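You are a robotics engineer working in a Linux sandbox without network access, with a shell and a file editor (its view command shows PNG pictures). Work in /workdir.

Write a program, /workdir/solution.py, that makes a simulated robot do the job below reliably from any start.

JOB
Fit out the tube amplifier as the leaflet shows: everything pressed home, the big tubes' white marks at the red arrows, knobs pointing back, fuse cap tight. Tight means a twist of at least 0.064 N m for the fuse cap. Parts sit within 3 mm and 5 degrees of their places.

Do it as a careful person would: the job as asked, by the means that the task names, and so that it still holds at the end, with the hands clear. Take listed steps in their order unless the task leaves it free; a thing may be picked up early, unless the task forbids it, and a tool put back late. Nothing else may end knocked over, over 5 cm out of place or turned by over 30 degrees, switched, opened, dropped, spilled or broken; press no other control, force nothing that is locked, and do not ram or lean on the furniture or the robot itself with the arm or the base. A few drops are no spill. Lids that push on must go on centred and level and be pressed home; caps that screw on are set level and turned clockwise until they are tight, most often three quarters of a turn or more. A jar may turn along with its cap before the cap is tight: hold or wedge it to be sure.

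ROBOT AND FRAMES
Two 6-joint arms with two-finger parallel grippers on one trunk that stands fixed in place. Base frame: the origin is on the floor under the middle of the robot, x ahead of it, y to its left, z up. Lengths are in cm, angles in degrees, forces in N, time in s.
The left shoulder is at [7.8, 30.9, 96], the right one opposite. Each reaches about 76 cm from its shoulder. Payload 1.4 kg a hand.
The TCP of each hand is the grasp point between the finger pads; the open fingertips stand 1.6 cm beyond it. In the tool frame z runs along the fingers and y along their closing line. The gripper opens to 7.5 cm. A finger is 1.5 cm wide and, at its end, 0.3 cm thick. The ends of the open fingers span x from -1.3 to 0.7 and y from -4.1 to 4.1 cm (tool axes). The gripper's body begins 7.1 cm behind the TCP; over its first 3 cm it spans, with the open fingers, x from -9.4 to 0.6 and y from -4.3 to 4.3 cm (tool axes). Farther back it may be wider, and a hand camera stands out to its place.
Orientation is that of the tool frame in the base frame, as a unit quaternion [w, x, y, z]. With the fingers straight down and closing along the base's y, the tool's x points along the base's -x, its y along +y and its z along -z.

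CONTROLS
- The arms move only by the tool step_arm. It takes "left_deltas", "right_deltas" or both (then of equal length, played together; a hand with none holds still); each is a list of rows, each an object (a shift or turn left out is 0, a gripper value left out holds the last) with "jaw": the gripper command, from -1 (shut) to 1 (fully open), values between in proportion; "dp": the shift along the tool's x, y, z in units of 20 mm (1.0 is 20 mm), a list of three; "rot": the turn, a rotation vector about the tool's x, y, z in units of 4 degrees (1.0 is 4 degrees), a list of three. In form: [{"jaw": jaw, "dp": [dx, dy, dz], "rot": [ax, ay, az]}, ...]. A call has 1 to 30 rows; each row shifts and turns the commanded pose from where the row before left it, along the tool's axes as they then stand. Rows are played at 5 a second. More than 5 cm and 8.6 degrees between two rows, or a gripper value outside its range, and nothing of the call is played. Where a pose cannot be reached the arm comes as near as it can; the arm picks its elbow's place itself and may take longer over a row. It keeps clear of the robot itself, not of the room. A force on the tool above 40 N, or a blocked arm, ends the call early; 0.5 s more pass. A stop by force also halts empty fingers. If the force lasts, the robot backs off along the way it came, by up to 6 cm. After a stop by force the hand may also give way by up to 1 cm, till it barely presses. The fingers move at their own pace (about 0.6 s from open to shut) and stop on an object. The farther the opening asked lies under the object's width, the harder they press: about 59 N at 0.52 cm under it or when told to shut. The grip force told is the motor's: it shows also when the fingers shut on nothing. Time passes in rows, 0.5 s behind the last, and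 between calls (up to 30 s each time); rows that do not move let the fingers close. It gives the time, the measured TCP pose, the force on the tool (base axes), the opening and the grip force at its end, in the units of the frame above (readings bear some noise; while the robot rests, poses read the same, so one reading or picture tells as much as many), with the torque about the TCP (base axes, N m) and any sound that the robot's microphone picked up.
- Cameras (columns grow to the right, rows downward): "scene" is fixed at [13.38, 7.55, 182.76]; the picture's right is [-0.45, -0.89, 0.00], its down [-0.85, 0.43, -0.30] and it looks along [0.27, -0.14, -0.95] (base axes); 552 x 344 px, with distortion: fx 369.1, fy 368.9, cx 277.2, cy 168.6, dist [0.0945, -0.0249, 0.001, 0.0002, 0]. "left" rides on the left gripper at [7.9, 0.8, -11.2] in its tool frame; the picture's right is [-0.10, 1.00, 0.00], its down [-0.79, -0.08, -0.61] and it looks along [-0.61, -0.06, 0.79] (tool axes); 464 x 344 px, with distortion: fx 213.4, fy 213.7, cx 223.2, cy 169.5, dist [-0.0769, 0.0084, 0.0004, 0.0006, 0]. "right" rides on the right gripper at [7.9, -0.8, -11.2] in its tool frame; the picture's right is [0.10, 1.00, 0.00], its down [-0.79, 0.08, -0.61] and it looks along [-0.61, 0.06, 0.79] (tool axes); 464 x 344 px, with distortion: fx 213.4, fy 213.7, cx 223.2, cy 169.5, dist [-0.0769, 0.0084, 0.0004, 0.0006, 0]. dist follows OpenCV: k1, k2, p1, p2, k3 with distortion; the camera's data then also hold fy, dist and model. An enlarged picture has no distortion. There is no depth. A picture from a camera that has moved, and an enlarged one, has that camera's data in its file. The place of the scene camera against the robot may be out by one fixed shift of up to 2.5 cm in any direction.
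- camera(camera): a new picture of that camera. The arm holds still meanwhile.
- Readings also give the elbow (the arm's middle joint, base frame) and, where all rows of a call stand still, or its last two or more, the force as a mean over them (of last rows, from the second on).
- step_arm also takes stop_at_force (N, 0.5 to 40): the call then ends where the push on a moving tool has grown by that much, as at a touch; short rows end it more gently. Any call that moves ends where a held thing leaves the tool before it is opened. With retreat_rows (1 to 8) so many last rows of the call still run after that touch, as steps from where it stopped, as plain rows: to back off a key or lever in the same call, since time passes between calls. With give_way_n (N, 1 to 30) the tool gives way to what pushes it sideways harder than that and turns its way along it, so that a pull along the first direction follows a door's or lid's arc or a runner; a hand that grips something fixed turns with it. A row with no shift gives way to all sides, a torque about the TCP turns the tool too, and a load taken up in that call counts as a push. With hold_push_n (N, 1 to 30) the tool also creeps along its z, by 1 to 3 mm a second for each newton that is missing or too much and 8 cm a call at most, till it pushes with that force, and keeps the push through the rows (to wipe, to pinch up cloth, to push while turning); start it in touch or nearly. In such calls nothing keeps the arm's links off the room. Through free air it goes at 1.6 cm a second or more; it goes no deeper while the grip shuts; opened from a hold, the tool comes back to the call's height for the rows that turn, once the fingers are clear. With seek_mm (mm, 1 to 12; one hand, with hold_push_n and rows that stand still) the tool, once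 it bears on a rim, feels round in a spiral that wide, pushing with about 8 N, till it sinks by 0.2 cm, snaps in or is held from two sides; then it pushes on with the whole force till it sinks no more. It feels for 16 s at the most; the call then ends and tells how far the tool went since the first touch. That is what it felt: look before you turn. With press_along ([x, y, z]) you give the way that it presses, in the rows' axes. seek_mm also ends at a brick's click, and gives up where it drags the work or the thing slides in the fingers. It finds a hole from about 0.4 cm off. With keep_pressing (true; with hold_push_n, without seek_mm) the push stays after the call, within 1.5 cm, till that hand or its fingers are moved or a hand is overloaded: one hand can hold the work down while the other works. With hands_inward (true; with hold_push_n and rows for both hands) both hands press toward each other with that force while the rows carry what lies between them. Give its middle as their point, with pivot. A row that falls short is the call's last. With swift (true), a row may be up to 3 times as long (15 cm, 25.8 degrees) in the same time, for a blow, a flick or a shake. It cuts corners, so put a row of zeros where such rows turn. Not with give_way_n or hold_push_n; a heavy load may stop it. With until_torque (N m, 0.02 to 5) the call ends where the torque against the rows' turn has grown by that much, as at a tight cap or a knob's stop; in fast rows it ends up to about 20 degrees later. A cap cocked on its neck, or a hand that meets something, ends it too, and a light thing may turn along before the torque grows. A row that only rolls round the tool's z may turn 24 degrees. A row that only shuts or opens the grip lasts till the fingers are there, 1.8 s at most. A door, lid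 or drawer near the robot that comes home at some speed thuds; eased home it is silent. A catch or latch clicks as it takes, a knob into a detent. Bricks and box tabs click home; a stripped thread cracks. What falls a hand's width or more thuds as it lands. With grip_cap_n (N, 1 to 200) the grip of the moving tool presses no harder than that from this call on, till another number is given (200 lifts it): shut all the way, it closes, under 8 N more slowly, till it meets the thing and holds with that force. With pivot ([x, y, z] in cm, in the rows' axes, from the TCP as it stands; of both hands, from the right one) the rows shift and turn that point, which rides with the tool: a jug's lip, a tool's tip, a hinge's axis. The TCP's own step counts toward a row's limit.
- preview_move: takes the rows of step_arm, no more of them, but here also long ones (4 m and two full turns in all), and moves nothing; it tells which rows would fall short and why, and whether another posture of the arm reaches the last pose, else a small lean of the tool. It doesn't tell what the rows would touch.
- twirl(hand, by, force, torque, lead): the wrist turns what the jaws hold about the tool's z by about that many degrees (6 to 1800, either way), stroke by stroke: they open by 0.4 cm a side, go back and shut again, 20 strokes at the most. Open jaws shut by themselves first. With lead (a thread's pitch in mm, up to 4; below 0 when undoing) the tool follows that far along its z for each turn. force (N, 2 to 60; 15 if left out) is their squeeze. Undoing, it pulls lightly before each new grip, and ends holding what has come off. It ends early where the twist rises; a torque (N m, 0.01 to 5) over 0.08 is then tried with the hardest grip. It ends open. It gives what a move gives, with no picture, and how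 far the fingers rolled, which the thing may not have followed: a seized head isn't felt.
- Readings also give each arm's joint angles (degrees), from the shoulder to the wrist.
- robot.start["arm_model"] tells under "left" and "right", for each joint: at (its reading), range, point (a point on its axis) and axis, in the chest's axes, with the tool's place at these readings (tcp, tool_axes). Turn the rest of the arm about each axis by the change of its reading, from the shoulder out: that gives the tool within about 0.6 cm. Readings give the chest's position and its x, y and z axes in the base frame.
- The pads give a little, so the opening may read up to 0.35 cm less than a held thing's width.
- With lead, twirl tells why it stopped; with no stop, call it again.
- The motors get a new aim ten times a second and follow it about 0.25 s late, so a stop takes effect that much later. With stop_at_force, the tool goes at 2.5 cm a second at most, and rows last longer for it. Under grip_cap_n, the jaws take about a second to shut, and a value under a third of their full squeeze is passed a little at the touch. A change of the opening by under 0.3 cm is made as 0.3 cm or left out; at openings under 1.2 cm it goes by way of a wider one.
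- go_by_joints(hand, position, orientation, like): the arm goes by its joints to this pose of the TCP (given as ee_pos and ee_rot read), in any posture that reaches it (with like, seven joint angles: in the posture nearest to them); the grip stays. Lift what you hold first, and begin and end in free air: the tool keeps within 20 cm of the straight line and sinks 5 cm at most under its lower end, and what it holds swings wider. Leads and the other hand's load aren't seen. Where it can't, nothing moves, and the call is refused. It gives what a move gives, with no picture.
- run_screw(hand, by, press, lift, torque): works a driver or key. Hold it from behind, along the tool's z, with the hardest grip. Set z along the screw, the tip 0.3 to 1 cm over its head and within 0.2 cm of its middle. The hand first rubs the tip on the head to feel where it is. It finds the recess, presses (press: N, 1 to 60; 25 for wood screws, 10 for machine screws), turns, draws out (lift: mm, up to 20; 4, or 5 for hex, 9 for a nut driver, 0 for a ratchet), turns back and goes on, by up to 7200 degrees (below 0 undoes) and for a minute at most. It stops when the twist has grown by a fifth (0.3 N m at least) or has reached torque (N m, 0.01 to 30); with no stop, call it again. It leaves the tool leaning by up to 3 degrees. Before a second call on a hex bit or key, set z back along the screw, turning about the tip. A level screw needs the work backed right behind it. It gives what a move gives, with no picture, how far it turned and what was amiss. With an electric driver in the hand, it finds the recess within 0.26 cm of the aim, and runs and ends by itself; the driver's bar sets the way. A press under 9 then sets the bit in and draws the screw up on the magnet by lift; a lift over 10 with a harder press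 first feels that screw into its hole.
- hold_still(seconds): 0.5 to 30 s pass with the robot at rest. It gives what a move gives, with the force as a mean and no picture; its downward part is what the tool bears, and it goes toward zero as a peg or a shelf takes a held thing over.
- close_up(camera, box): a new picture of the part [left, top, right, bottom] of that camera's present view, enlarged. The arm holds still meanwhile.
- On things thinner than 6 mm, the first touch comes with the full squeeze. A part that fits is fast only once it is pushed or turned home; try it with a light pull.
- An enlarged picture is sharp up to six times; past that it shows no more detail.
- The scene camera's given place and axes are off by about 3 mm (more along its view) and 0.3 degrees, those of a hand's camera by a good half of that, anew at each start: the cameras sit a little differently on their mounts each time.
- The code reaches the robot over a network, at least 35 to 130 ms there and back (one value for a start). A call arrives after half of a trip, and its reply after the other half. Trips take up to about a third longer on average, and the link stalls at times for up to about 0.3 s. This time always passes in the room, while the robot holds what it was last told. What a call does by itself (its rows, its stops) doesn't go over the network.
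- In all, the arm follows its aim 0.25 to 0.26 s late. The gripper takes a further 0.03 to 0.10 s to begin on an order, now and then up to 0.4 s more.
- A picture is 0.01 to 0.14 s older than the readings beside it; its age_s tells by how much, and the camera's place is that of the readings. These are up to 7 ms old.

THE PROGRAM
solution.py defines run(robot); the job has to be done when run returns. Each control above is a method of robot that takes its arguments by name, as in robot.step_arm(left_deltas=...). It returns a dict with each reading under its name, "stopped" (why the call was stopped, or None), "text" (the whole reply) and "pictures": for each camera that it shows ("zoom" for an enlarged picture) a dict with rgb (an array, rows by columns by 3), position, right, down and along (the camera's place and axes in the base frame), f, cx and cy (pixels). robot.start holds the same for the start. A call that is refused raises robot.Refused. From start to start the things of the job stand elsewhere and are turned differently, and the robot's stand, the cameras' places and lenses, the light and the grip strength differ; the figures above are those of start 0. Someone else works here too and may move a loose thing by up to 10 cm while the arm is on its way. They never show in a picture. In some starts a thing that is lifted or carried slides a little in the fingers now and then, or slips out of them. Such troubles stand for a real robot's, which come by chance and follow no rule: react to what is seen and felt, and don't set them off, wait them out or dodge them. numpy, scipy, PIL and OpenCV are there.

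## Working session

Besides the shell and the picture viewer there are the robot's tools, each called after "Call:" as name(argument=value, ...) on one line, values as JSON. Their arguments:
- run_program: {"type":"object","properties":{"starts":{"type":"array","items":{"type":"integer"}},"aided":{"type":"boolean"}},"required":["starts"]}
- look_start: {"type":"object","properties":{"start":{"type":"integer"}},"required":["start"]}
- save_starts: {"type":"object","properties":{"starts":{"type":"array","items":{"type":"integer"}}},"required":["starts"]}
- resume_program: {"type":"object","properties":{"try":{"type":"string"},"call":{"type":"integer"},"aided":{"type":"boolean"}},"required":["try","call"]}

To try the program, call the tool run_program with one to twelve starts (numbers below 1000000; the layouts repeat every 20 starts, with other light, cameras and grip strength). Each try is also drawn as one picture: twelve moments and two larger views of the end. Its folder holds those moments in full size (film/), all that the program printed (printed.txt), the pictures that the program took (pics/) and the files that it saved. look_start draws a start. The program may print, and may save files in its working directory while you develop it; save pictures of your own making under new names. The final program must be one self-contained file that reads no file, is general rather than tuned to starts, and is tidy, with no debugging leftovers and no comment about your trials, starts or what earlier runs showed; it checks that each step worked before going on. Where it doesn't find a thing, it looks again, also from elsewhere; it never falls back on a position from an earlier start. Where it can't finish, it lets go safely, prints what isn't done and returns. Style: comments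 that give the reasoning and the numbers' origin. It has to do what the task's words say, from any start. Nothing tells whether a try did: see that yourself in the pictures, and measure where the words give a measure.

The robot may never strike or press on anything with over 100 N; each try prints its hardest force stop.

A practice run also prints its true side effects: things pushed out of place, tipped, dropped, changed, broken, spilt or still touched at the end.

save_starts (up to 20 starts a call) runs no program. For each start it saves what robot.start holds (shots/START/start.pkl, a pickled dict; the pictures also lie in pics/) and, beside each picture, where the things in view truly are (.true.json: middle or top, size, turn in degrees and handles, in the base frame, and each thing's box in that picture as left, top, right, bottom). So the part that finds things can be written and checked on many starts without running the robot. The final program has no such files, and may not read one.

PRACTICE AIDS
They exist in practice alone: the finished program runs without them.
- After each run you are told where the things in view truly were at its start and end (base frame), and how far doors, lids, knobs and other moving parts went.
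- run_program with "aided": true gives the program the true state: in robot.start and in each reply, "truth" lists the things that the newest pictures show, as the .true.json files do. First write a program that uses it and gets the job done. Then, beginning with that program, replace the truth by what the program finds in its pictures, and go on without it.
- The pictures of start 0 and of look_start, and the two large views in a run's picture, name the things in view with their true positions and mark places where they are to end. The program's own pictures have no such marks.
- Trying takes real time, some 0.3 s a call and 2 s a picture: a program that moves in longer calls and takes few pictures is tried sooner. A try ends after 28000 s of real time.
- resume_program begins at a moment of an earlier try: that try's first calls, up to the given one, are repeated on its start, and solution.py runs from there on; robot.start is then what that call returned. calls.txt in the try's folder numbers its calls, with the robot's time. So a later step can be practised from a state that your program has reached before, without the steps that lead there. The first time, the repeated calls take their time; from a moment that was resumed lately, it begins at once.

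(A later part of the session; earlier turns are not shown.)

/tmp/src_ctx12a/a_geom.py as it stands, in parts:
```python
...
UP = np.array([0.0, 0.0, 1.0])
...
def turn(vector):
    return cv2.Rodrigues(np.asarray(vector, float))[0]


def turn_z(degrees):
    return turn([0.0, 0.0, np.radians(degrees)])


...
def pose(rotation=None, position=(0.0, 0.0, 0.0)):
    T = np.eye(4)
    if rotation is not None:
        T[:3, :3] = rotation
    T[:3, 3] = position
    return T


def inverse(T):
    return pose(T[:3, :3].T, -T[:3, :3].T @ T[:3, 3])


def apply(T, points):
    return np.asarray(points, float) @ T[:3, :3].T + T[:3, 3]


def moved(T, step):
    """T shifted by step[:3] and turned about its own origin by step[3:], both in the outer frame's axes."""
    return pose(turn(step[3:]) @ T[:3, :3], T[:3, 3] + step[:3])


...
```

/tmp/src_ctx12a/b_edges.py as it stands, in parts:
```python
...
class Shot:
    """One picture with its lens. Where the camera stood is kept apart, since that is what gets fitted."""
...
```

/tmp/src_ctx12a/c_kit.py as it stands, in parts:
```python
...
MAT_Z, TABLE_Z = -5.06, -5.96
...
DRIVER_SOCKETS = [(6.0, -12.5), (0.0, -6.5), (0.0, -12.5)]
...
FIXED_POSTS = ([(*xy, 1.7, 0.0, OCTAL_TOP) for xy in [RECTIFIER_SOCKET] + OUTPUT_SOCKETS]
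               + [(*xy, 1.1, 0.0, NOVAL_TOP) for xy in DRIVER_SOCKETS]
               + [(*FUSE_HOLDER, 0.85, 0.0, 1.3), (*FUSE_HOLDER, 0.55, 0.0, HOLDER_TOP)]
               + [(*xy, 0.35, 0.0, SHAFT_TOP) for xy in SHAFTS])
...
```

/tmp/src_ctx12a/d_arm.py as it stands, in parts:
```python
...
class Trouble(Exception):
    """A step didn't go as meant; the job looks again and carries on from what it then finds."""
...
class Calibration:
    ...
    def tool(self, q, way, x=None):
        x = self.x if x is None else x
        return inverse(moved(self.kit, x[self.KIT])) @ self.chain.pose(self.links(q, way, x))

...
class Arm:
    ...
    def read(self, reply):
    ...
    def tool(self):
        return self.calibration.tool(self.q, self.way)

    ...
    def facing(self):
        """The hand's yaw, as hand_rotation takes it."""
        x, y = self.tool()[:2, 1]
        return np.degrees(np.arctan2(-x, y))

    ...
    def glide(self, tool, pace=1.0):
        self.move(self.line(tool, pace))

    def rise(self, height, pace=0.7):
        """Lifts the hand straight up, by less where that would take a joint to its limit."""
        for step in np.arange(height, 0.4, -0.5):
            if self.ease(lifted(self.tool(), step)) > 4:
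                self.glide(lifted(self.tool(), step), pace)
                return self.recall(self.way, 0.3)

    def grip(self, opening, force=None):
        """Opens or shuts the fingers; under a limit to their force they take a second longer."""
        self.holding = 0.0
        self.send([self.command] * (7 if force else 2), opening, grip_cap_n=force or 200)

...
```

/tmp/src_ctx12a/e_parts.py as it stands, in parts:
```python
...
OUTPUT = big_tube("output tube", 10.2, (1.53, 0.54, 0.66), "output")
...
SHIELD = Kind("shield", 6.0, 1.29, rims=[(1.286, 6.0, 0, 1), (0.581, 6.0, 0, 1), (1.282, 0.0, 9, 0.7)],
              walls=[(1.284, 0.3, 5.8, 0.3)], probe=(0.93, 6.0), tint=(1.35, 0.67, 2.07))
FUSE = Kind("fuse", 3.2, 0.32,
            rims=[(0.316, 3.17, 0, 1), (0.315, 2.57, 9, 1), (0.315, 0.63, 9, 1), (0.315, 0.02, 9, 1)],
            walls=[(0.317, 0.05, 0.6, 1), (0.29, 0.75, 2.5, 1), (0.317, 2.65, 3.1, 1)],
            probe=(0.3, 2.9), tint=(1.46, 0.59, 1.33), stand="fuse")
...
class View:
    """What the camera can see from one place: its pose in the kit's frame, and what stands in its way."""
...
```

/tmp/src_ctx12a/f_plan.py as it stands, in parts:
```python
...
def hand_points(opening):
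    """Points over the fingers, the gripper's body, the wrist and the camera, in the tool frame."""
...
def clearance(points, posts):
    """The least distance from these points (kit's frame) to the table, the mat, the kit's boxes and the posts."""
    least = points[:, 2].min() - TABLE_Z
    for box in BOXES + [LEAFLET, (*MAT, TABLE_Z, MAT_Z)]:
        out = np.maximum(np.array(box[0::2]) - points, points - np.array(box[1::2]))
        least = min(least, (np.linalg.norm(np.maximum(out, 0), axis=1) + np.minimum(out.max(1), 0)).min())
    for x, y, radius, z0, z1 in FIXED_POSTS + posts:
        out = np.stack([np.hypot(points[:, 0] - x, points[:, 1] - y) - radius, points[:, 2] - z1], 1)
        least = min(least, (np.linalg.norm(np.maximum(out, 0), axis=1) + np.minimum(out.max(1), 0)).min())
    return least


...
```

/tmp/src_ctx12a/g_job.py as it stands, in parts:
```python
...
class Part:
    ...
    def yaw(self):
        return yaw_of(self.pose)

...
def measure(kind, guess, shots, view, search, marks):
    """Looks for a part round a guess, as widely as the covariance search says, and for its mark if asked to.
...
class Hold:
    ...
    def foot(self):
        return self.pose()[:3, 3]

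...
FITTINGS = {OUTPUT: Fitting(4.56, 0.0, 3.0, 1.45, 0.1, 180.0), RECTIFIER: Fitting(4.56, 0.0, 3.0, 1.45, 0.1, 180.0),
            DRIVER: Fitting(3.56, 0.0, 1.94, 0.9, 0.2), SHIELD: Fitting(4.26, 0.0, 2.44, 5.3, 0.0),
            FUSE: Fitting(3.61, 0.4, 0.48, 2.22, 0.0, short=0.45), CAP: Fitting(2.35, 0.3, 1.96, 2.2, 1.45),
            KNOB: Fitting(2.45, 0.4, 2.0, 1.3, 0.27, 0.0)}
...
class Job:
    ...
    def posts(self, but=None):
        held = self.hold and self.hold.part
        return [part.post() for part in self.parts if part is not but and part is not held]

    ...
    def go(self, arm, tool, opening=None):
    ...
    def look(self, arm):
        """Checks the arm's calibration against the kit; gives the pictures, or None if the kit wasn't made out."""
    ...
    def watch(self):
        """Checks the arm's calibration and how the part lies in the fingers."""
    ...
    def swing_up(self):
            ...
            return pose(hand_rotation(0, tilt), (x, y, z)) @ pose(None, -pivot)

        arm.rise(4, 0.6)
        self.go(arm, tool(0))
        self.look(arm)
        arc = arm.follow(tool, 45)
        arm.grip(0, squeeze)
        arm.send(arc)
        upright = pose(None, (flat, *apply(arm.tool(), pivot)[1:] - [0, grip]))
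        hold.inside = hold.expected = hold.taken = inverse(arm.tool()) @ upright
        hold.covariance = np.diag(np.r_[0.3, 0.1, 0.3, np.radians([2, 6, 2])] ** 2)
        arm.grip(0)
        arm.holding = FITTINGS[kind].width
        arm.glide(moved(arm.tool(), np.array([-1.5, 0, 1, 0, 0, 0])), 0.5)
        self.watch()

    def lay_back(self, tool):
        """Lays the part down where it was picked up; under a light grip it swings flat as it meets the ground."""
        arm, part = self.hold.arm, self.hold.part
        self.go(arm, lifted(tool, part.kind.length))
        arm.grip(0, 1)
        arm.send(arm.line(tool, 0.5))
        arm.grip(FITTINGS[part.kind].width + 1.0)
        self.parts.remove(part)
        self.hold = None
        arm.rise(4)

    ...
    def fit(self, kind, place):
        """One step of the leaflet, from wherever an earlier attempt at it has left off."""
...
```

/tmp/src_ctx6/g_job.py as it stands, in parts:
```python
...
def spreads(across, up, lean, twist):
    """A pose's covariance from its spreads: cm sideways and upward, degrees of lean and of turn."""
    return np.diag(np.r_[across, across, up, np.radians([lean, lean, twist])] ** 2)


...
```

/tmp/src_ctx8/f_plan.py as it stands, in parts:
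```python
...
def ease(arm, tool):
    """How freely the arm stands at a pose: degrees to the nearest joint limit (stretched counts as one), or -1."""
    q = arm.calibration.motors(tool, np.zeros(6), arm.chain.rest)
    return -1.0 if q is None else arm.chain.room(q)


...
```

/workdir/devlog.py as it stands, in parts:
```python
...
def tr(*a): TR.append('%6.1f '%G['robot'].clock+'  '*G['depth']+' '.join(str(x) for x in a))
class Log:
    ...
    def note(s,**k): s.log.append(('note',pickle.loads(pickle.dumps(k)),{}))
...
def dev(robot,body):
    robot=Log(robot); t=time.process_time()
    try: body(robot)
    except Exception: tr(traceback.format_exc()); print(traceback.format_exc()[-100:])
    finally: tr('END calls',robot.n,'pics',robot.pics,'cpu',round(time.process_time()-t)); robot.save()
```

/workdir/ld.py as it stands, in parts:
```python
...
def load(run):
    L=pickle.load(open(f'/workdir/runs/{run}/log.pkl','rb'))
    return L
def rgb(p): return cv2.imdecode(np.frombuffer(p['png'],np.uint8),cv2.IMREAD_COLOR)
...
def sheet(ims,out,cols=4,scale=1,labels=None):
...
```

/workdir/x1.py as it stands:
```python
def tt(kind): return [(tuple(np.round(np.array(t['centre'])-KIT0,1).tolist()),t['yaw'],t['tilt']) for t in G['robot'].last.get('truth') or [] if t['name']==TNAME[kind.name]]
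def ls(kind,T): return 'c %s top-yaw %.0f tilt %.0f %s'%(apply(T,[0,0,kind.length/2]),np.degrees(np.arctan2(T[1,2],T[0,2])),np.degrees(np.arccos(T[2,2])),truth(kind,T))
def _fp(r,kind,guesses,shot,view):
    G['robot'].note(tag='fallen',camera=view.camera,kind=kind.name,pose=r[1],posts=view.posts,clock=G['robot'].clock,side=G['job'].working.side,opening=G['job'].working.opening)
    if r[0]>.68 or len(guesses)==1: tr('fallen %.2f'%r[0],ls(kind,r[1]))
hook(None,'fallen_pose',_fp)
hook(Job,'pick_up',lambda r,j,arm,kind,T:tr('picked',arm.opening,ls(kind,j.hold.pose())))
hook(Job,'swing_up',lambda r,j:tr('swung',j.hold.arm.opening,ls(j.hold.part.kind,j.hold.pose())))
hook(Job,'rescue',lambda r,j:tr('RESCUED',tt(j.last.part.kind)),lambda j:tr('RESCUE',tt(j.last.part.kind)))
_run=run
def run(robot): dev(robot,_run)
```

```bash
cd /workdir; sed -i 's/for x, y, radius, z0, z1 in FIXED_POSTS + posts:\n        out/X/' src/f_plan.py; python3 - <<'EOF'
p='/workdir/src/f_plan.py'
s=open(p).read()
s=s.replace("for x, y, radius, z0, z1 in FIXED_POSTS + posts:","for x, y, radius, _, top in FIXED_POSTS + posts:").replace("points[:, 2] - z1], 1)","points[:, 2] - top], 1)")
open(p,'w').write(s)
s=open('/workdir/x1.py').read()
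s=s.replace('''_run=run
def run(robot): dev(robot,_run)
''','''
# drops parts on purpose inside the real job, and stops after the first shield
_en=Job.enter; DONE=set()
def _e(job,place,rim):
    hold=job.hold; arm=hold.arm; kind=hold.part.kind
    if kind in DONE or kind not in (OUTPUT,SHIELD) or hold.returning: return _en(job,place,rim)
    DONE.add(kind); rng=np.random.default_rng(int(abs(G['robot'].start['left_ee_pos'][0])*1000)); lean=27
    if kind is OUTPUT:
        hold.end=hold.part.yaw()-arm.facing()+rng.uniform(-25,25); spot=(-12.2,8*arm.outward); job.go(arm,hold.tool(spot,-2)); job.look(arm); arm.glide(hold.tool(spot,MAT_Z+.3)); lean=12
    d=arm.facing()+180+rng.uniform(-10,10); axis=np.cross(UP,turn_z(d)[:,0]); foot=hold.foot()
    for f in (1,.8,.6,.4):
        T=pose(None,foot)@pose(turn(np.radians(lean*f)*axis))@pose(None,-foot)@arm.tool()
        if arm.ease(T)>6 and clearance(apply(T,hand_points(arm.opening+2)),job.posts())>.3: break
    arm.glide(T,.6); arm.grip(arm.opening+2); arm.rise(6); arm.grip(0); tr('TOPPLED',kind.name,tt(kind))
    raise Trouble('the part has slipped out of the fingers')
Job.enter=_e
_fit=Job.fit
def _f(job,kind,place):
    if kind is FUSE or (kind is SHIELD and place==DRIVER_SOCKETS[2]): raise Trouble('enough')
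    return _fit(job,kind,place)
Job.fit=_f
_run=run
def run(robot): dev(robot,_run)
''')
open('/workdir/x16.py','w').write(s)
EOF
./build.sh x16.py
```

```text
(no output)
```

Call:
run_program(starts=[75,76], aided=true)

```text
start 75: the program ran to its end; ended at 979 s after 790 calls; force stops 1, the hardest at 40 N; side effects: none; picture: runs/057_start75/film.png
truly, at the start (base frame, cm): rectifier tube middle [53.0, 30.0, 79.6], turned -55.0 degrees; output tube middle [45.5, 22.5, 80.7], turned -140.0 degrees; output tube middle [45.5, 30.0, 80.7], turned -70.0 degrees; driver tube middle [59.5, -21.5, 78.6], turned -90.0 degrees; driver tube middle [59.5, -26.7, 78.6], turned -90.0 degrees; driver tube middle [59.5, -31.9, 78.6], turned -90.0 degrees; tube shield middle [52.0, -21.1, 78.4], turned -90.0 degrees; tube shield middle [52.0, -26.7, 78.4], turned -90.0 degrees; tube shield middle [52.0, -32.3, 78.4], turned -90.0 degrees; fuse cap middle [60.0, 24.0, 76.6], turned -90.0 degrees; pointer knob middle [43.7, -12.8, 76.4], turned -65.0 degrees; pointer knob middle [43.7, -18.6, 76.4], turned -130.0 degrees; pointer knob middle [43.7, -24.4, 76.4], turned -25.0 degrees; pointer knob middle [43.7, -30.2, 76.4], turned -105.0 degrees
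truly, at the end (base frame, cm): cartridge fuse middle [53.6, 21.5, 77.0], turned -90.0 degrees; rectifier tube middle [58.1, 13.0, 84.5], turned -90.0 degrees; output tube middle [58.1, 6.5, 85.6], turned -91.0 degrees; output tube middle [58.1, 0.0, 85.6], turned -90.0 degrees; driver tube middle [58.1, -12.5, 83.3], turned -90.0 degrees; tube shield middle [52.1, -21.1, 78.4], turned -90.0 degrees; tube shield middle [58.1, -6.5, 83.4], turned -91.0 degrees; tube shield middle [64.1, -12.5, 83.4], turned -81.0 degrees; fuse cap middle [60.1, 24.0, 76.6], turned -90.0 degrees; pointer knob middle [43.8, -12.8, 76.4], turned -65.0 degrees; pointer knob middle [43.8, -18.6, 76.4], turned -130.0 degrees; pointer knob middle [43.8, -24.4, 76.4], turned -25.0 degrees; pointer knob middle [43.8, -30.2, 76.4], turned -105.0 degrees
Stopped: enough. Not fitted: shield, fuse, fuse cap, knob, knob, knob, knob.

start 76: the program ran to its end; ended at 1062 s after 880 calls; force stops 0; side effects: none; picture: runs/057_start76/film.png
truly, at the start (base frame, cm): rectifier tube middle [53.0, 30.0, 79.6], turned -55.0 degrees; output tube middle [45.5, 22.5, 80.7], turned -140.0 degrees; output tube middle [45.5, 30.0, 80.7], turned -70.0 degrees; driver tube middle [59.5, -21.5, 78.6], turned -90.0 degrees; driver tube middle [59.5, -26.7, 78.6], turned -90.0 degrees; driver tube middle [59.5, -31.9, 78.6], turned -90.0 degrees; tube shield middle [52.0, -21.1, 78.4], turned -90.0 degrees; tube shield middle [52.0, -26.7, 78.4], turned -90.0 degrees; tube shield middle [52.0, -32.3, 78.4], turned -90.0 degrees; fuse cap middle [60.0, 24.0, 76.6], turned -90.0 degrees; pointer knob middle [43.7, -12.8, 76.4], turned -65.0 degrees; pointer knob middle [43.7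, -18.6, 76.4], turned -130.0 degrees; pointer knob middle [43.7, -24.4, 76.4], turned -25.0 degrees; pointer knob middle [43.7, -30.2, 76.4], turned -105.0 degrees
truly, at the end (base frame, cm): cartridge fuse middle [53.6, 21.5, 77.0], turned -90.0 degrees; rectifier tube middle [58.1, 13.0, 84.5], turned -90.0 degrees; output tube middle [58.1, 6.5, 85.6], turned -91.0 degrees; output tube middle [58.1, 0.0, 85.6], turned -90.0 degrees; driver tube middle [58.1, -12.5, 83.3], turned -90.0 degrees; tube shield middle [58.1, -6.5, 83.4], turned -90.0 degrees; tube shield middle [64.1, -12.5, 83.4], turned -91.0 degrees; tube shield middle [48.8, -33.3, 78.4], turned -98.0 degrees; fuse cap middle [60.1, 24.0, 76.6], turned -90.0 degrees; pointer knob middle [43.8, -12.8, 76.4], turned -65.0 degrees; pointer knob middle [43.8, -18.6, 76.4], turned -130.0 degrees; pointer knob middle [43.8, -24.4, 76.4], turned -25.0 degrees; pointer knob middle [43.8, -30.2, 76.4], turned -105.0 degrees
Stopped: enough. Not fitted: shield, fuse, fuse cap, knob, knob, knob, knob.
```

```bash
cd /workdir; for s in 75 76; do echo == $s; grep -E "TROUBLE|RESCUE|TOPPLED|!!.*(limit|thud)|picked|swung|END|=====" runs/057_start$s/trace.txt | grep -v enough | cut -c1-190 | head -34; done
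```

```text
== 75
   0.0 ===== output tube (0.0, 0.0) call 0
  72.1 !! 82 stopped in row 1 (left hand): the force on the tool passed its limit at 40 N (the readings are from after the stop); the commanded pose is now the measured one None 
  76.2 TOPPLED output tube [((-12.5, 22.5, 0.3), -140.0, 0), ((-18.8, 8.1, -3.8), -93.0, 100)]
  76.2 TROUBLE fit the part has slipped out of the fingers
  79.4 ===== output tube (0.0, 0.0) call 86
 137.8 RESCUE [((-12.5, 22.5, 0.3), -140.0, 0), ((-18.8, 8.1, -3.8), -93.0, 100)]
 186.7 picked 2.88 c [-18.98   8.18  -3.65] top-yaw 179 tilt 100 err [-0.18 -0.22  0.01] yaw -175.6 tilt 100
 210.2 swung 2.85 c [-12.91   5.02   0.98] top-yaw -59 tilt 1 err [-0.01  0.02 -0.06] yaw -0.8 tilt 2
 243.2 RESCUED [((-12.5, 22.5, 0.3), -140.0, 0), ((-12.5, 30.0, 0.3), -89.0, 0)]
 305.4 ===== output tube (0.0, 6.5) call 320
 374.0 ===== rectifier tube (0.0, 13.0) call 372
 431.4 ===== driver tube (6.0, -12.5) call 420
 507.2 ===== driver tube (0.0, -6.5) call 461
 568.9 ===== driver tube (0.0, -12.5) call 501
 618.5 ===== shield (6.0, -12.5) call 537
 668.1 TOPPLED shield [((-6.0, -21.1, -2.0), -90.0, 0), ((-6.0, -26.7, -2.0), -90.0, 0), ((-10.4, -32.5, -3.7), -87.0, 90)]
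 668.1 TROUBLE fit the part has slipped out of the fingers
 671.2 ===== shield (6.0, -12.5) call 556
 719.1 RESCUE [((-6.0, -21.1, -2.0), -90.0, 0), ((-6.0, -26.7, -2.0), -90.0, 0), ((-10.4, -32.5, -3.7), -87.0, 90)]
 763.8 picked 2.4 c [-10.5  -32.44  -3.68] top-yaw -177 tilt 90 err [-0.1   0.06  0.08] tyaw -87.0 tilt 90
 788.8 swung 2.38 c [-12.54  -5.32  -0.43] top-yaw 148 tilt 3 err [-0.04  0.08  0.03] tyaw -89.0 tilt 3
 807.4 RESCUED [((-5.9, -21.1, -2.0), -90.0, 0), ((-6.0, -26.7, -2.0), -90.0, 0), ((-6.1, -32.3, -2.0), -80.0, 0)]
 886.2 ===== shield (0.0, -6.5) call 737
 978.8 END calls 790 pics 497 cpu 314
== 76
   0.0 ===== output tube (0.0, 0.0) call 0
  85.3 TOPPLED output tube [((-12.5, 22.5, 0.3), -140.0, 0), ((-18.6, 6.2, -3.7), -80.0, 100)]
  85.3 TROUBLE fit the part has slipped out of the fingers
  88.5 ===== output tube (0.0, 0.0) call 87
 146.6 RESCUE [((-12.5, 22.5, 0.3), -140.0, 0), ((-18.6, 6.2, -3.7), -80.0, 100)]
 195.8 picked 2.89 c [-18.89   6.03  -3.58] top-yaw -162 tilt 100 err [-0.29 -0.37  0.08] yaw -171.0 tilt 100
 219.3 swung 2.85 c [-12.74   5.     1.12] top-yaw -1 tilt 1 err [ 0.06 -0.   -0.02] yaw -0.7 tilt 1
 253.7 RESCUED [((-12.5, 22.5, 0.3), -140.0, 0), ((-12.5, 29.9, 0.3), -87.0, 0)]
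 317.4 ===== output tube (0.0, 6.5) call 324
 381.6 ===== rectifier tube (0.0, 13.0) call 373
 442.2 ===== driver tube (6.0, -12.5) call 425
 516.7 ===== driver tube (0.0, -6.5) call 466
 576.6 ===== driver tube (0.0, -12.5) call 505
 624.0 ===== shield (6.0, -12.5) call 540
 673.4 TOPPLED shield [((-6.0, -21.1, -2.0), -90.0, 0), ((-6.0, -26.7, -2.0), -90.0, 0), ((-9.7, -33.9, -3.7), -69.0, 91)]
 673.4 TROUBLE fit the part has slipped out of the fingers
 676.5 ===== shield (6.0, -12.5) call 558
 725.4 RESCUE [((-6.0, -21.1, -2.0), -90.0, 0), ((-6.0, -26.7, -2.0), -90.0, 0), ((-9.7, -33.9, -3.7), -69.0, 91)]
 774.4 picked 2.39 c [ -9.78 -33.84  -3.69] top-yaw -159 tilt 91 err [-0.08  0.16  0.07] tyaw -69.0 tilt 90
 800.1 TROUBLE watch the shield can't be made out in the fingers
 822.0 RESCUE [((-6.0, -21.1, -2.0), -90.0, 0), ((-6.0, -26.7, -2.0), -90.0, 0), ((-9.2, -33.3, -2.0), -98.0, 0)]
 853.0 TROUBLE rescue the shield has fallen and isn't to be seen
 858.4 RESCUE [((-6.0, -21.1, -2.0), -90.0, 0), ((-6.0, -26.7, -2.0), -90.0, 0), ((-9.2, -33.3, -2.0), -98.0, 0)]
 887.1 TROUBLE rescue the shield has fallen and isn't to be seen
 964.4 ===== shield (0.0, -6.5) call 810
1062.2 END calls 880 pics 566 cpu 342
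```

```bash
cd /workdir; awk '$1>770 && $1<1030' runs/057_start76/trace.txt | grep -v -E " aim| land" | cut -c1-170 | head -60; cat sh.py | head -30
```

```text
 774.4 picked 2.39 c [ -9.78 -33.84  -3.69] top-yaw -159 tilt 91 err [-0.08  0.16  0.07] tyaw -69.0 tilt 90
 800.1 TROUBLE watch the shield can't be made out in the fingers
 817.7 RECOVER
 822.0 RESCUE [((-6.0, -21.1, -2.0), -90.0, 0), ((-6.0, -26.7, -2.0), -90.0, 0), ((-9.2, -33.3, -2.0), -98.0, 0)]
 853.0 TROUBLE rescue the shield has fallen and isn't to be seen
 853.0 RECOVER
 858.4 RESCUE [((-6.0, -21.1, -2.0), -90.0, 0), ((-6.0, -26.7, -2.0), -90.0, 0), ((-9.2, -33.3, -2.0), -98.0, 0)]
 887.1 TROUBLE rescue the shield has fallen and isn't to be seen
 887.1 RECOVER
 892.5 choose ('[ -6.07 -26.68  -4.93] y-0.0 t0.1', 'right', (20, 45, np.float64(-0.0031633833817888576)))
 914.7 inspect shield True sh 0.92/120 [0.6] - [ -6.07 -26.69  -4.93] y-0.0 t0.1 err [-0.06  0.    0.03] tyaw -90.0 tilt 0
 914.7 inspect shield True sh 0.90/119 [0.7] - [ -6.06 -21.1   -4.94] y0.0 t0.0 err [-0.06 -0.    0.02] tyaw -90.0 tilt 0
 919.6 look True sh 0.47/158 inn [-0.02  0.02  0.    0.02  0.03 -0.  ]
 919.6 inspect shield True sh 0.83/78 [1.6] - [ -6.05 -26.73  -4.95] y-0.0 t0.1 err [-0.05 -0.03  0.01] tyaw -90.0 tilt 0
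 929.6 taken 2.43 inside [3.07 0.01 3.04]
 936.2 watch sh 0.93/94   [1.1] - [  6.24 -12.7    9.07] y0.1 t0.2 err [0.03 0.09 0.03] tyaw -90.0 tilt 1 | raw [ 0.07  0.03 -0.04 -0.12  0.35  0.01]
 942.7 watch sh 0.93/90   [1.5] - [  5.9  -12.43   5.58] y0.1 t0.8 err [-0.06  0.09  0.04] tyaw -90.0 tilt 0 | raw [ 0.05  0.02 -0.04 -0.19  0.5  -0.  ]
 955.6 !! 801 None snap 20
 959.5 bore [ 0.17  0.14 -0.02] F [-1.   0.2  1. ]
 959.5 pressed True slip [-0.01 -0.   -0.06]
 964.4 RESYNC [ 0.16  0.52 -2.46  1.61  0.08  0.08]
 964.4 inspect shield True sh 0.88/116 [0.2] - [  6.03 -12.51  -0.02] y0.1 t0.3 err [-0.05 -0.   -0.06] tyaw -91.0 tilt 0
 964.4 ===== shield (0.0, -6.5) call 810
 964.4 survey right ((-13, 20, 15), 0, 10)
 968.4 inspect shield True sh 0.90/118 [1.0] - [ -6.04 -21.07  -4.95] y-0.0 t0.1 err [-0.04  0.03  0.01] tyaw -90.0 tilt 0
 968.4 inspect knob True sh 0.86/78 [0.9] M [-14.34 -18.56  -4.92] y-40.0 t0.1 err [-0.04  0.03  0.04] yaw 0.0 tilt 0
 968.4 inspect knob True sh 0.87/81 [1.0] M [-14.35 -24.36  -4.92] y64.9 t0.1 err [-0.05  0.04  0.04] yaw -0.1 tilt 0
 968.4 inspect knob True sh 0.89/81 [0.5] M [-14.32 -12.76  -4.92] y24.8 t0.1 err [-0.02  0.03  0.04] yaw -0.2 tilt 0
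 968.4 inspect knob True sh 0.86/77 [1.6] M [-14.34 -30.15  -4.92] y-14.8 t1.1 err [-0.06  0.06  0.04] yaw 0.2 tilt 0
 968.4 inspect shield True sh 0.90/121 [0.7] - [ -9.24 -33.22  -4.98] y0.0 t0.1 err [-0.04  0.08 -0.02] tyaw -98.0 tilt 0
 968.4 survey right ((-13, 27, 11), 0, 5)
 972.8 inspect shield True sh 0.89/90 [0.5] - [ -6.03 -21.08  -4.96] y0.0 t0.0 err [-0.03  0.02  0.  ] tyaw -90.0 tilt 0
 972.8 inspect knob True sh 0.86/78 [0.9] M [-14.33 -18.57  -4.93] y-40.0 t0.1 err [-0.03  0.03  0.03] yaw -0.0 tilt 0
 972.8 inspect knob True sh 0.84/73 [0.6] M [-14.34 -24.36  -4.92] y64.9 t0.1 err [-0.04  0.03  0.04] yaw -0.1 tilt 0
 972.8 inspect knob True sh 0.88/83 [0.5] M [-14.31 -12.77  -4.92] y24.8 t0.2 err [-0.01  0.03  0.04] yaw -0.2 tilt 0
 972.8 inspect knob True sh 0.83/72 [1.0] M [-14.34 -30.15  -4.92] y-14.8 t0.9 err [-0.06  0.05  0.04] yaw 0.2 tilt 0
 972.8 inspect shield True sh 0.90/112 [0.5] - [ -9.26 -33.23  -4.98] y0.0 t0.1 err [-0.05  0.07 -0.02] tyaw -98.0 tilt 0
 972.8 choose ('[ -6.03 -21.08  -4.96] y0.0 t0.0', 'right', (20, 50, np.float64(0.0005860318908390856)))
 990.8 inspect shield True sh 0.92/119 [0.5] - [ -6.03 -21.07  -4.96] y0.0 t0.0 err [-0.03  0.03  0.  ] tyaw -90.0 tilt 0
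 995.5 look True sh 0.48/160 inn [-0.05 -0.03  0.03 -0.15  0.19 -0.02]
 995.5 inspect shield True sh 0.80/86 [1.4] - [ -6.03 -21.07  -4.98] y0.0 t0.1 err [-0.02  0.03 -0.02] tyaw -90.0 tilt 0
1000.1 taken 2.43 inside [ 3.28 -0.09  2.76]
1007.6 watch sh 0.82/88   [0.8] - [ 0.04 -6.53  8.07] y0.3 t0.5 err [0.06 0.09 0.13] tyaw -90.0 tilt 0 | raw [ 0.04  0.02 -0.02 -0.14  0.24  0.02]
1013.6 watch sh 0.80/85   [0.9] - [ 0.01 -6.61  5.92] y-0.1 t0.2 err [-0.09  0.   -0.02] tyaw -90.0 tilt 1 | raw [ 0.03  0.01 -0.02 -0.15  0.28  0.01]
1028.3 !! 857 None snap 26
"""sh.py run tag:clock ... : draws the notes' close-ups with the model at the noted pose"""
exec(open('dv.py').read())
KN={k.name:k for k in KINDS.values()}
run=sys.argv[1]; L=load(run); cur=[]; ims=[]; lab=[]
for n,k,o in L[1:]:
    if n in('camera','close_up'):
        p=list(o['pictures'].values())[0]; cur.append(p)
    if n=='note':
        if any(k['tag']==a.split(':')[0] and abs(k['clock']-float(a.split(':')[1]))<.06 for a in sys.argv[4:]):
            for p in cur[-2:]:
                s=Shot(dict(p,rgb=rgb(p))); cv=covered_for(run,k)
                if k['tag']=='look': e=kit_model(k['camera'],k['posts'],cv)(np.zeros(9),None)[0]
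                else: e=part_model(KN[k['kind']],k['pose'],View(k['camera'],k['posts'],cv if k['tag']=='inspect' else None),True)(np.zeros(6),None)[0]
                ims.append(draw(s,e)); lab.append('%s %.1f'%(k['tag'],k['clock']))
        cur=[]
sheet(ims,'v/a.png',int(sys.argv[2]),float(sys.argv[3]),lab)
```

```bash
cd /workdir; cat > t58.py <<'EOF'
exec(open('dv.py').read())
L=load('057_start76'); ims=[]; lab=[]; clock=0
for n,k,o in L[1:]:
    clock=o.get('clock',clock)
    if n=='step_arm' and 780<clock<801: print(clock,o['right_ee_pos'],o['right_gripper_width'],o['right_wrist_force'],[(t['centre'],t['tilt']) for t in o.get('truth') or [] if t['name']=='tube shield' and abs(t['centre'][1]+5)<4 and t['centre'][0]<50])
    if n in('camera','close_up') and 799<clock<801:
        p=list(o['pictures'].values())[0]; ims.append(rgb(p)); lab.append(n)
sheet(ims,'v/a.png',2,1.0,lab)
EOF
python3 t58.py
```

```text
784.7 [44.4, -5.96, 80.05] 2.39 [-4.5, -2.2, 0.0] [([43.7, -5.3, 79.0], 40)]
787.0 [44.45, -5.97, 80.03] 2.45 [-0.7, -0.4, 0.7] [([43.7, -5.3, 79.0], 40)]
793.6 [46.94, -6.06, 81.08] 2.47 [0.6, 1.7, 0.2] [([46.2, -5.4, 80.4], 12)]
797.3 [47.02, -6.09, 79.69] 2.45 [-0.7, 0.5, -0.3] [([46.3, -5.4, 79.6], 11)]
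798.3 [47.02, -6.11, 79.69] 2.38 [-2.2, -0.7, 0.6] [([46.3, -5.4, 79.6], 11)]
800.1 [45.8, -6.05, 80.73] 2.38 [0.8, 0.7, -0.2] [([45.3, -5.5, 80.6], 11)]
```

View /workdir/v/a.png

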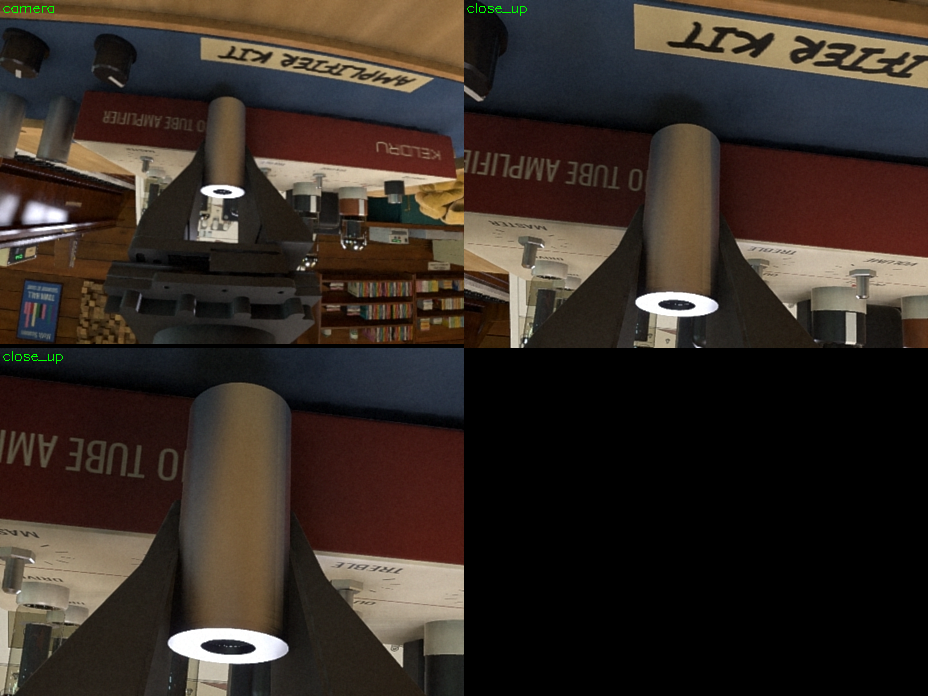

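```bash
cd /workdir; python3 - <<'EOF'
p='src/g_job.py'
s=open(p).read()
a=s.index("        upright = pose(None, (flat,")
b=s.index("    def lay_back")
s=s[:a]+'''        upright = inverse(arm.tool()) @ pose(None, (flat, *apply(arm.tool(), pivot)[1:] - [0, grip]))
        arm.grip(0)
        arm.holding = FITTINGS[kind].width
        arm.glide(moved(arm.tool(), np.array([-1.5, 0, 1, 0, 0, 0])), 0.5)
        hold.covariance = np.diag(np.r_[0.3, 0.1, 0.3, np.radians([2, 6, 2])] ** 2)
        for lean in (0, 9):     # the pads' friction may leave it short of upright by more than one look searches
            hold.inside = hold.expected = hold.taken = upright @ pose(turn([0, -np.radians(lean), 0]))
            with suppress(Trouble):
                return self.watch()
        raise Trouble(f"the {kind.name} hasn't swung upright")

'''+s[b:]
open(p,'w').write(s)
EOF
./build.sh x1.py; cat > t59.py <<'EOF'
exec(open('dv.py').read())
L=load('057_start76'); pics=[]; clock=0
for n,k,o in L[1:]:
    clock=o.get('clock',clock)
    if n in('camera','close_up') and 799<clock<801: p=list(o['pictures'].values())[0]; pics.append(Shot(dict(p,rgb=rgb(p))))
    if n=='note' and k['tag']=='look' and abs(k['clock']-800.1)<.1: note=k
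view=View(note['camera'],[])
for lean in (0,9):
  for dz in (-.3,0,.3):
    T=pose(turn([0,-np.radians(lean),0]),(-12.3,-5.4,-2.7+dz)); s=measure(SHIELD,T,pics[-1:],view,spreads(.3,.3,3,6),False)
    print(lean,dz,s and (s.fit.share,s.pose[:3,3],s.pose[:3,2]))
EOF
python3 t59.py
```

```text
0 -0.3 None
0 0 None
0 0.3 (0.552346570397112, array([-13.01,  -5.39,  -2.52]), array([0.07, 0.01, 1.  ]))
9 -0.3 (0.9519450800915331, array([-12.19,  -5.4 ,  -2.69]), array([-0.2 ,  0.01,  0.98]))
9 0 (0.9519450800915331, array([-12.19,  -5.4 ,  -2.69]), array([-0.2 ,  0.01,  0.98]))
9 0.3 (0.9519450800915331, array([-12.19,  -5.4 ,  -2.69]), array([-0.2 ,  0.01,  0.98]))
```

```bash
cd /workdir; sed -i 's/for lean in (0,9)/for lean in (5,6,7)/' t59.py; python3 t59.py; python3 - <<'EOF'
p='src/g_job.py'
s=open(p).read()
a=s.index("        upright = inverse(arm.tool()) @ pose(None, (flat,")
b=s.index("    def lay_back")
s=s[:a]+'''        lean = turn([0, -np.radians(6 * (kind is SHIELD)), 0])      # the pads' friction leaves it 3 to 11 degrees short
        upright = pose(lean, (flat, *apply(arm.tool(), pivot)[1:] - [0, grip]))
        hold.inside = hold.expected = hold.taken = inverse(arm.tool()) @ upright
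        hold.covariance = np.diag(np.r_[0.3, 0.1, 0.3, np.radians([2, 6, 2])] ** 2)
        arm.grip(0)
        arm.holding = FITTINGS[kind].width
        arm.glide(moved(arm.tool(), np.array([-1.5, 0, 1, 0, 0, 0])), 0.5)
        self.watch()

'''+s[b:]
open(p,'w').write(s)
EOF
./build.sh x1.py && OMP_NUM_THREADS=1 timeout 550 python3 mock.py | tail -2; ./build.sh; awk 'length>120{print FILENAME": "FNR": "length}' solution.py; cp solution.py /tmp/final_v3.py; cp -r src /tmp/src_v3; tail -22 solution.py
```

```text
5 -0.3 (0.9519450800915331, array([-12.19,  -5.4 ,  -2.69]), array([-0.2 ,  0.01,  0.98]))
5 0 (0.9519450800915331, array([-12.19,  -5.4 ,  -2.69]), array([-0.2 ,  0.01,  0.98]))
5 0.3 (0.9519450800915331, array([-12.19,  -5.4 ,  -2.69]), array([-0.2 ,  0.01,  0.98]))
6 -0.3 (0.9519450800915331, array([-12.19,  -5.4 ,  -2.69]), array([-0.2 ,  0.01,  0.98]))
6 0 (0.9519450800915331, array([-12.19,  -5.4 ,  -2.69]), array([-0.2 ,  0.01,  0.98]))
6 0.3 (0.9519450800915331, array([-12.19,  -5.4 ,  -2.69]), array([-0.2 ,  0.01,  0.98]))
7 -0.3 (0.9519450800915331, array([-12.19,  -5.4 ,  -2.69]), array([-0.2 ,  0.01,  0.98]))
7 0 (0.9519450800915331, array([-12.19,  -5.4 ,  -2.69]), array([-0.2 ,  0.01,  0.98]))
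7 0.3 (0.9519450800915331, array([-12.19,  -5.4 ,  -2.69]), array([-0.2 ,  0.01,  0.98]))
All parts are home and the fuse cap is tight.
mock time 151.3466191291809
            self.set_down(self.hold.part.yaw())
        if self.working:
            self.park(self.working)


def run(robot):
    job = Job(robot)
    try:
        job.find_kit()
    except (Trouble, robot.Refused) as trouble:
        print(f"Nothing is done: {trouble}.")
        return
    for index, (kind, place) in enumerate(STEPS):
        trouble = job.attempt(job.fit, kind, place)
        if trouble:
            print(f"Stopped: {trouble}. Not fitted: {', '.join(kind.name for kind, _ in STEPS[index:])}.")
            break
    else:
        print("; ".join(["All parts are home and the fuse cap is tight"] + job.faults) + ".")
    trouble = job.attempt(job.finish, times=3)
    if trouble:
        print(f"The hands are not clear: {trouble}.")
```

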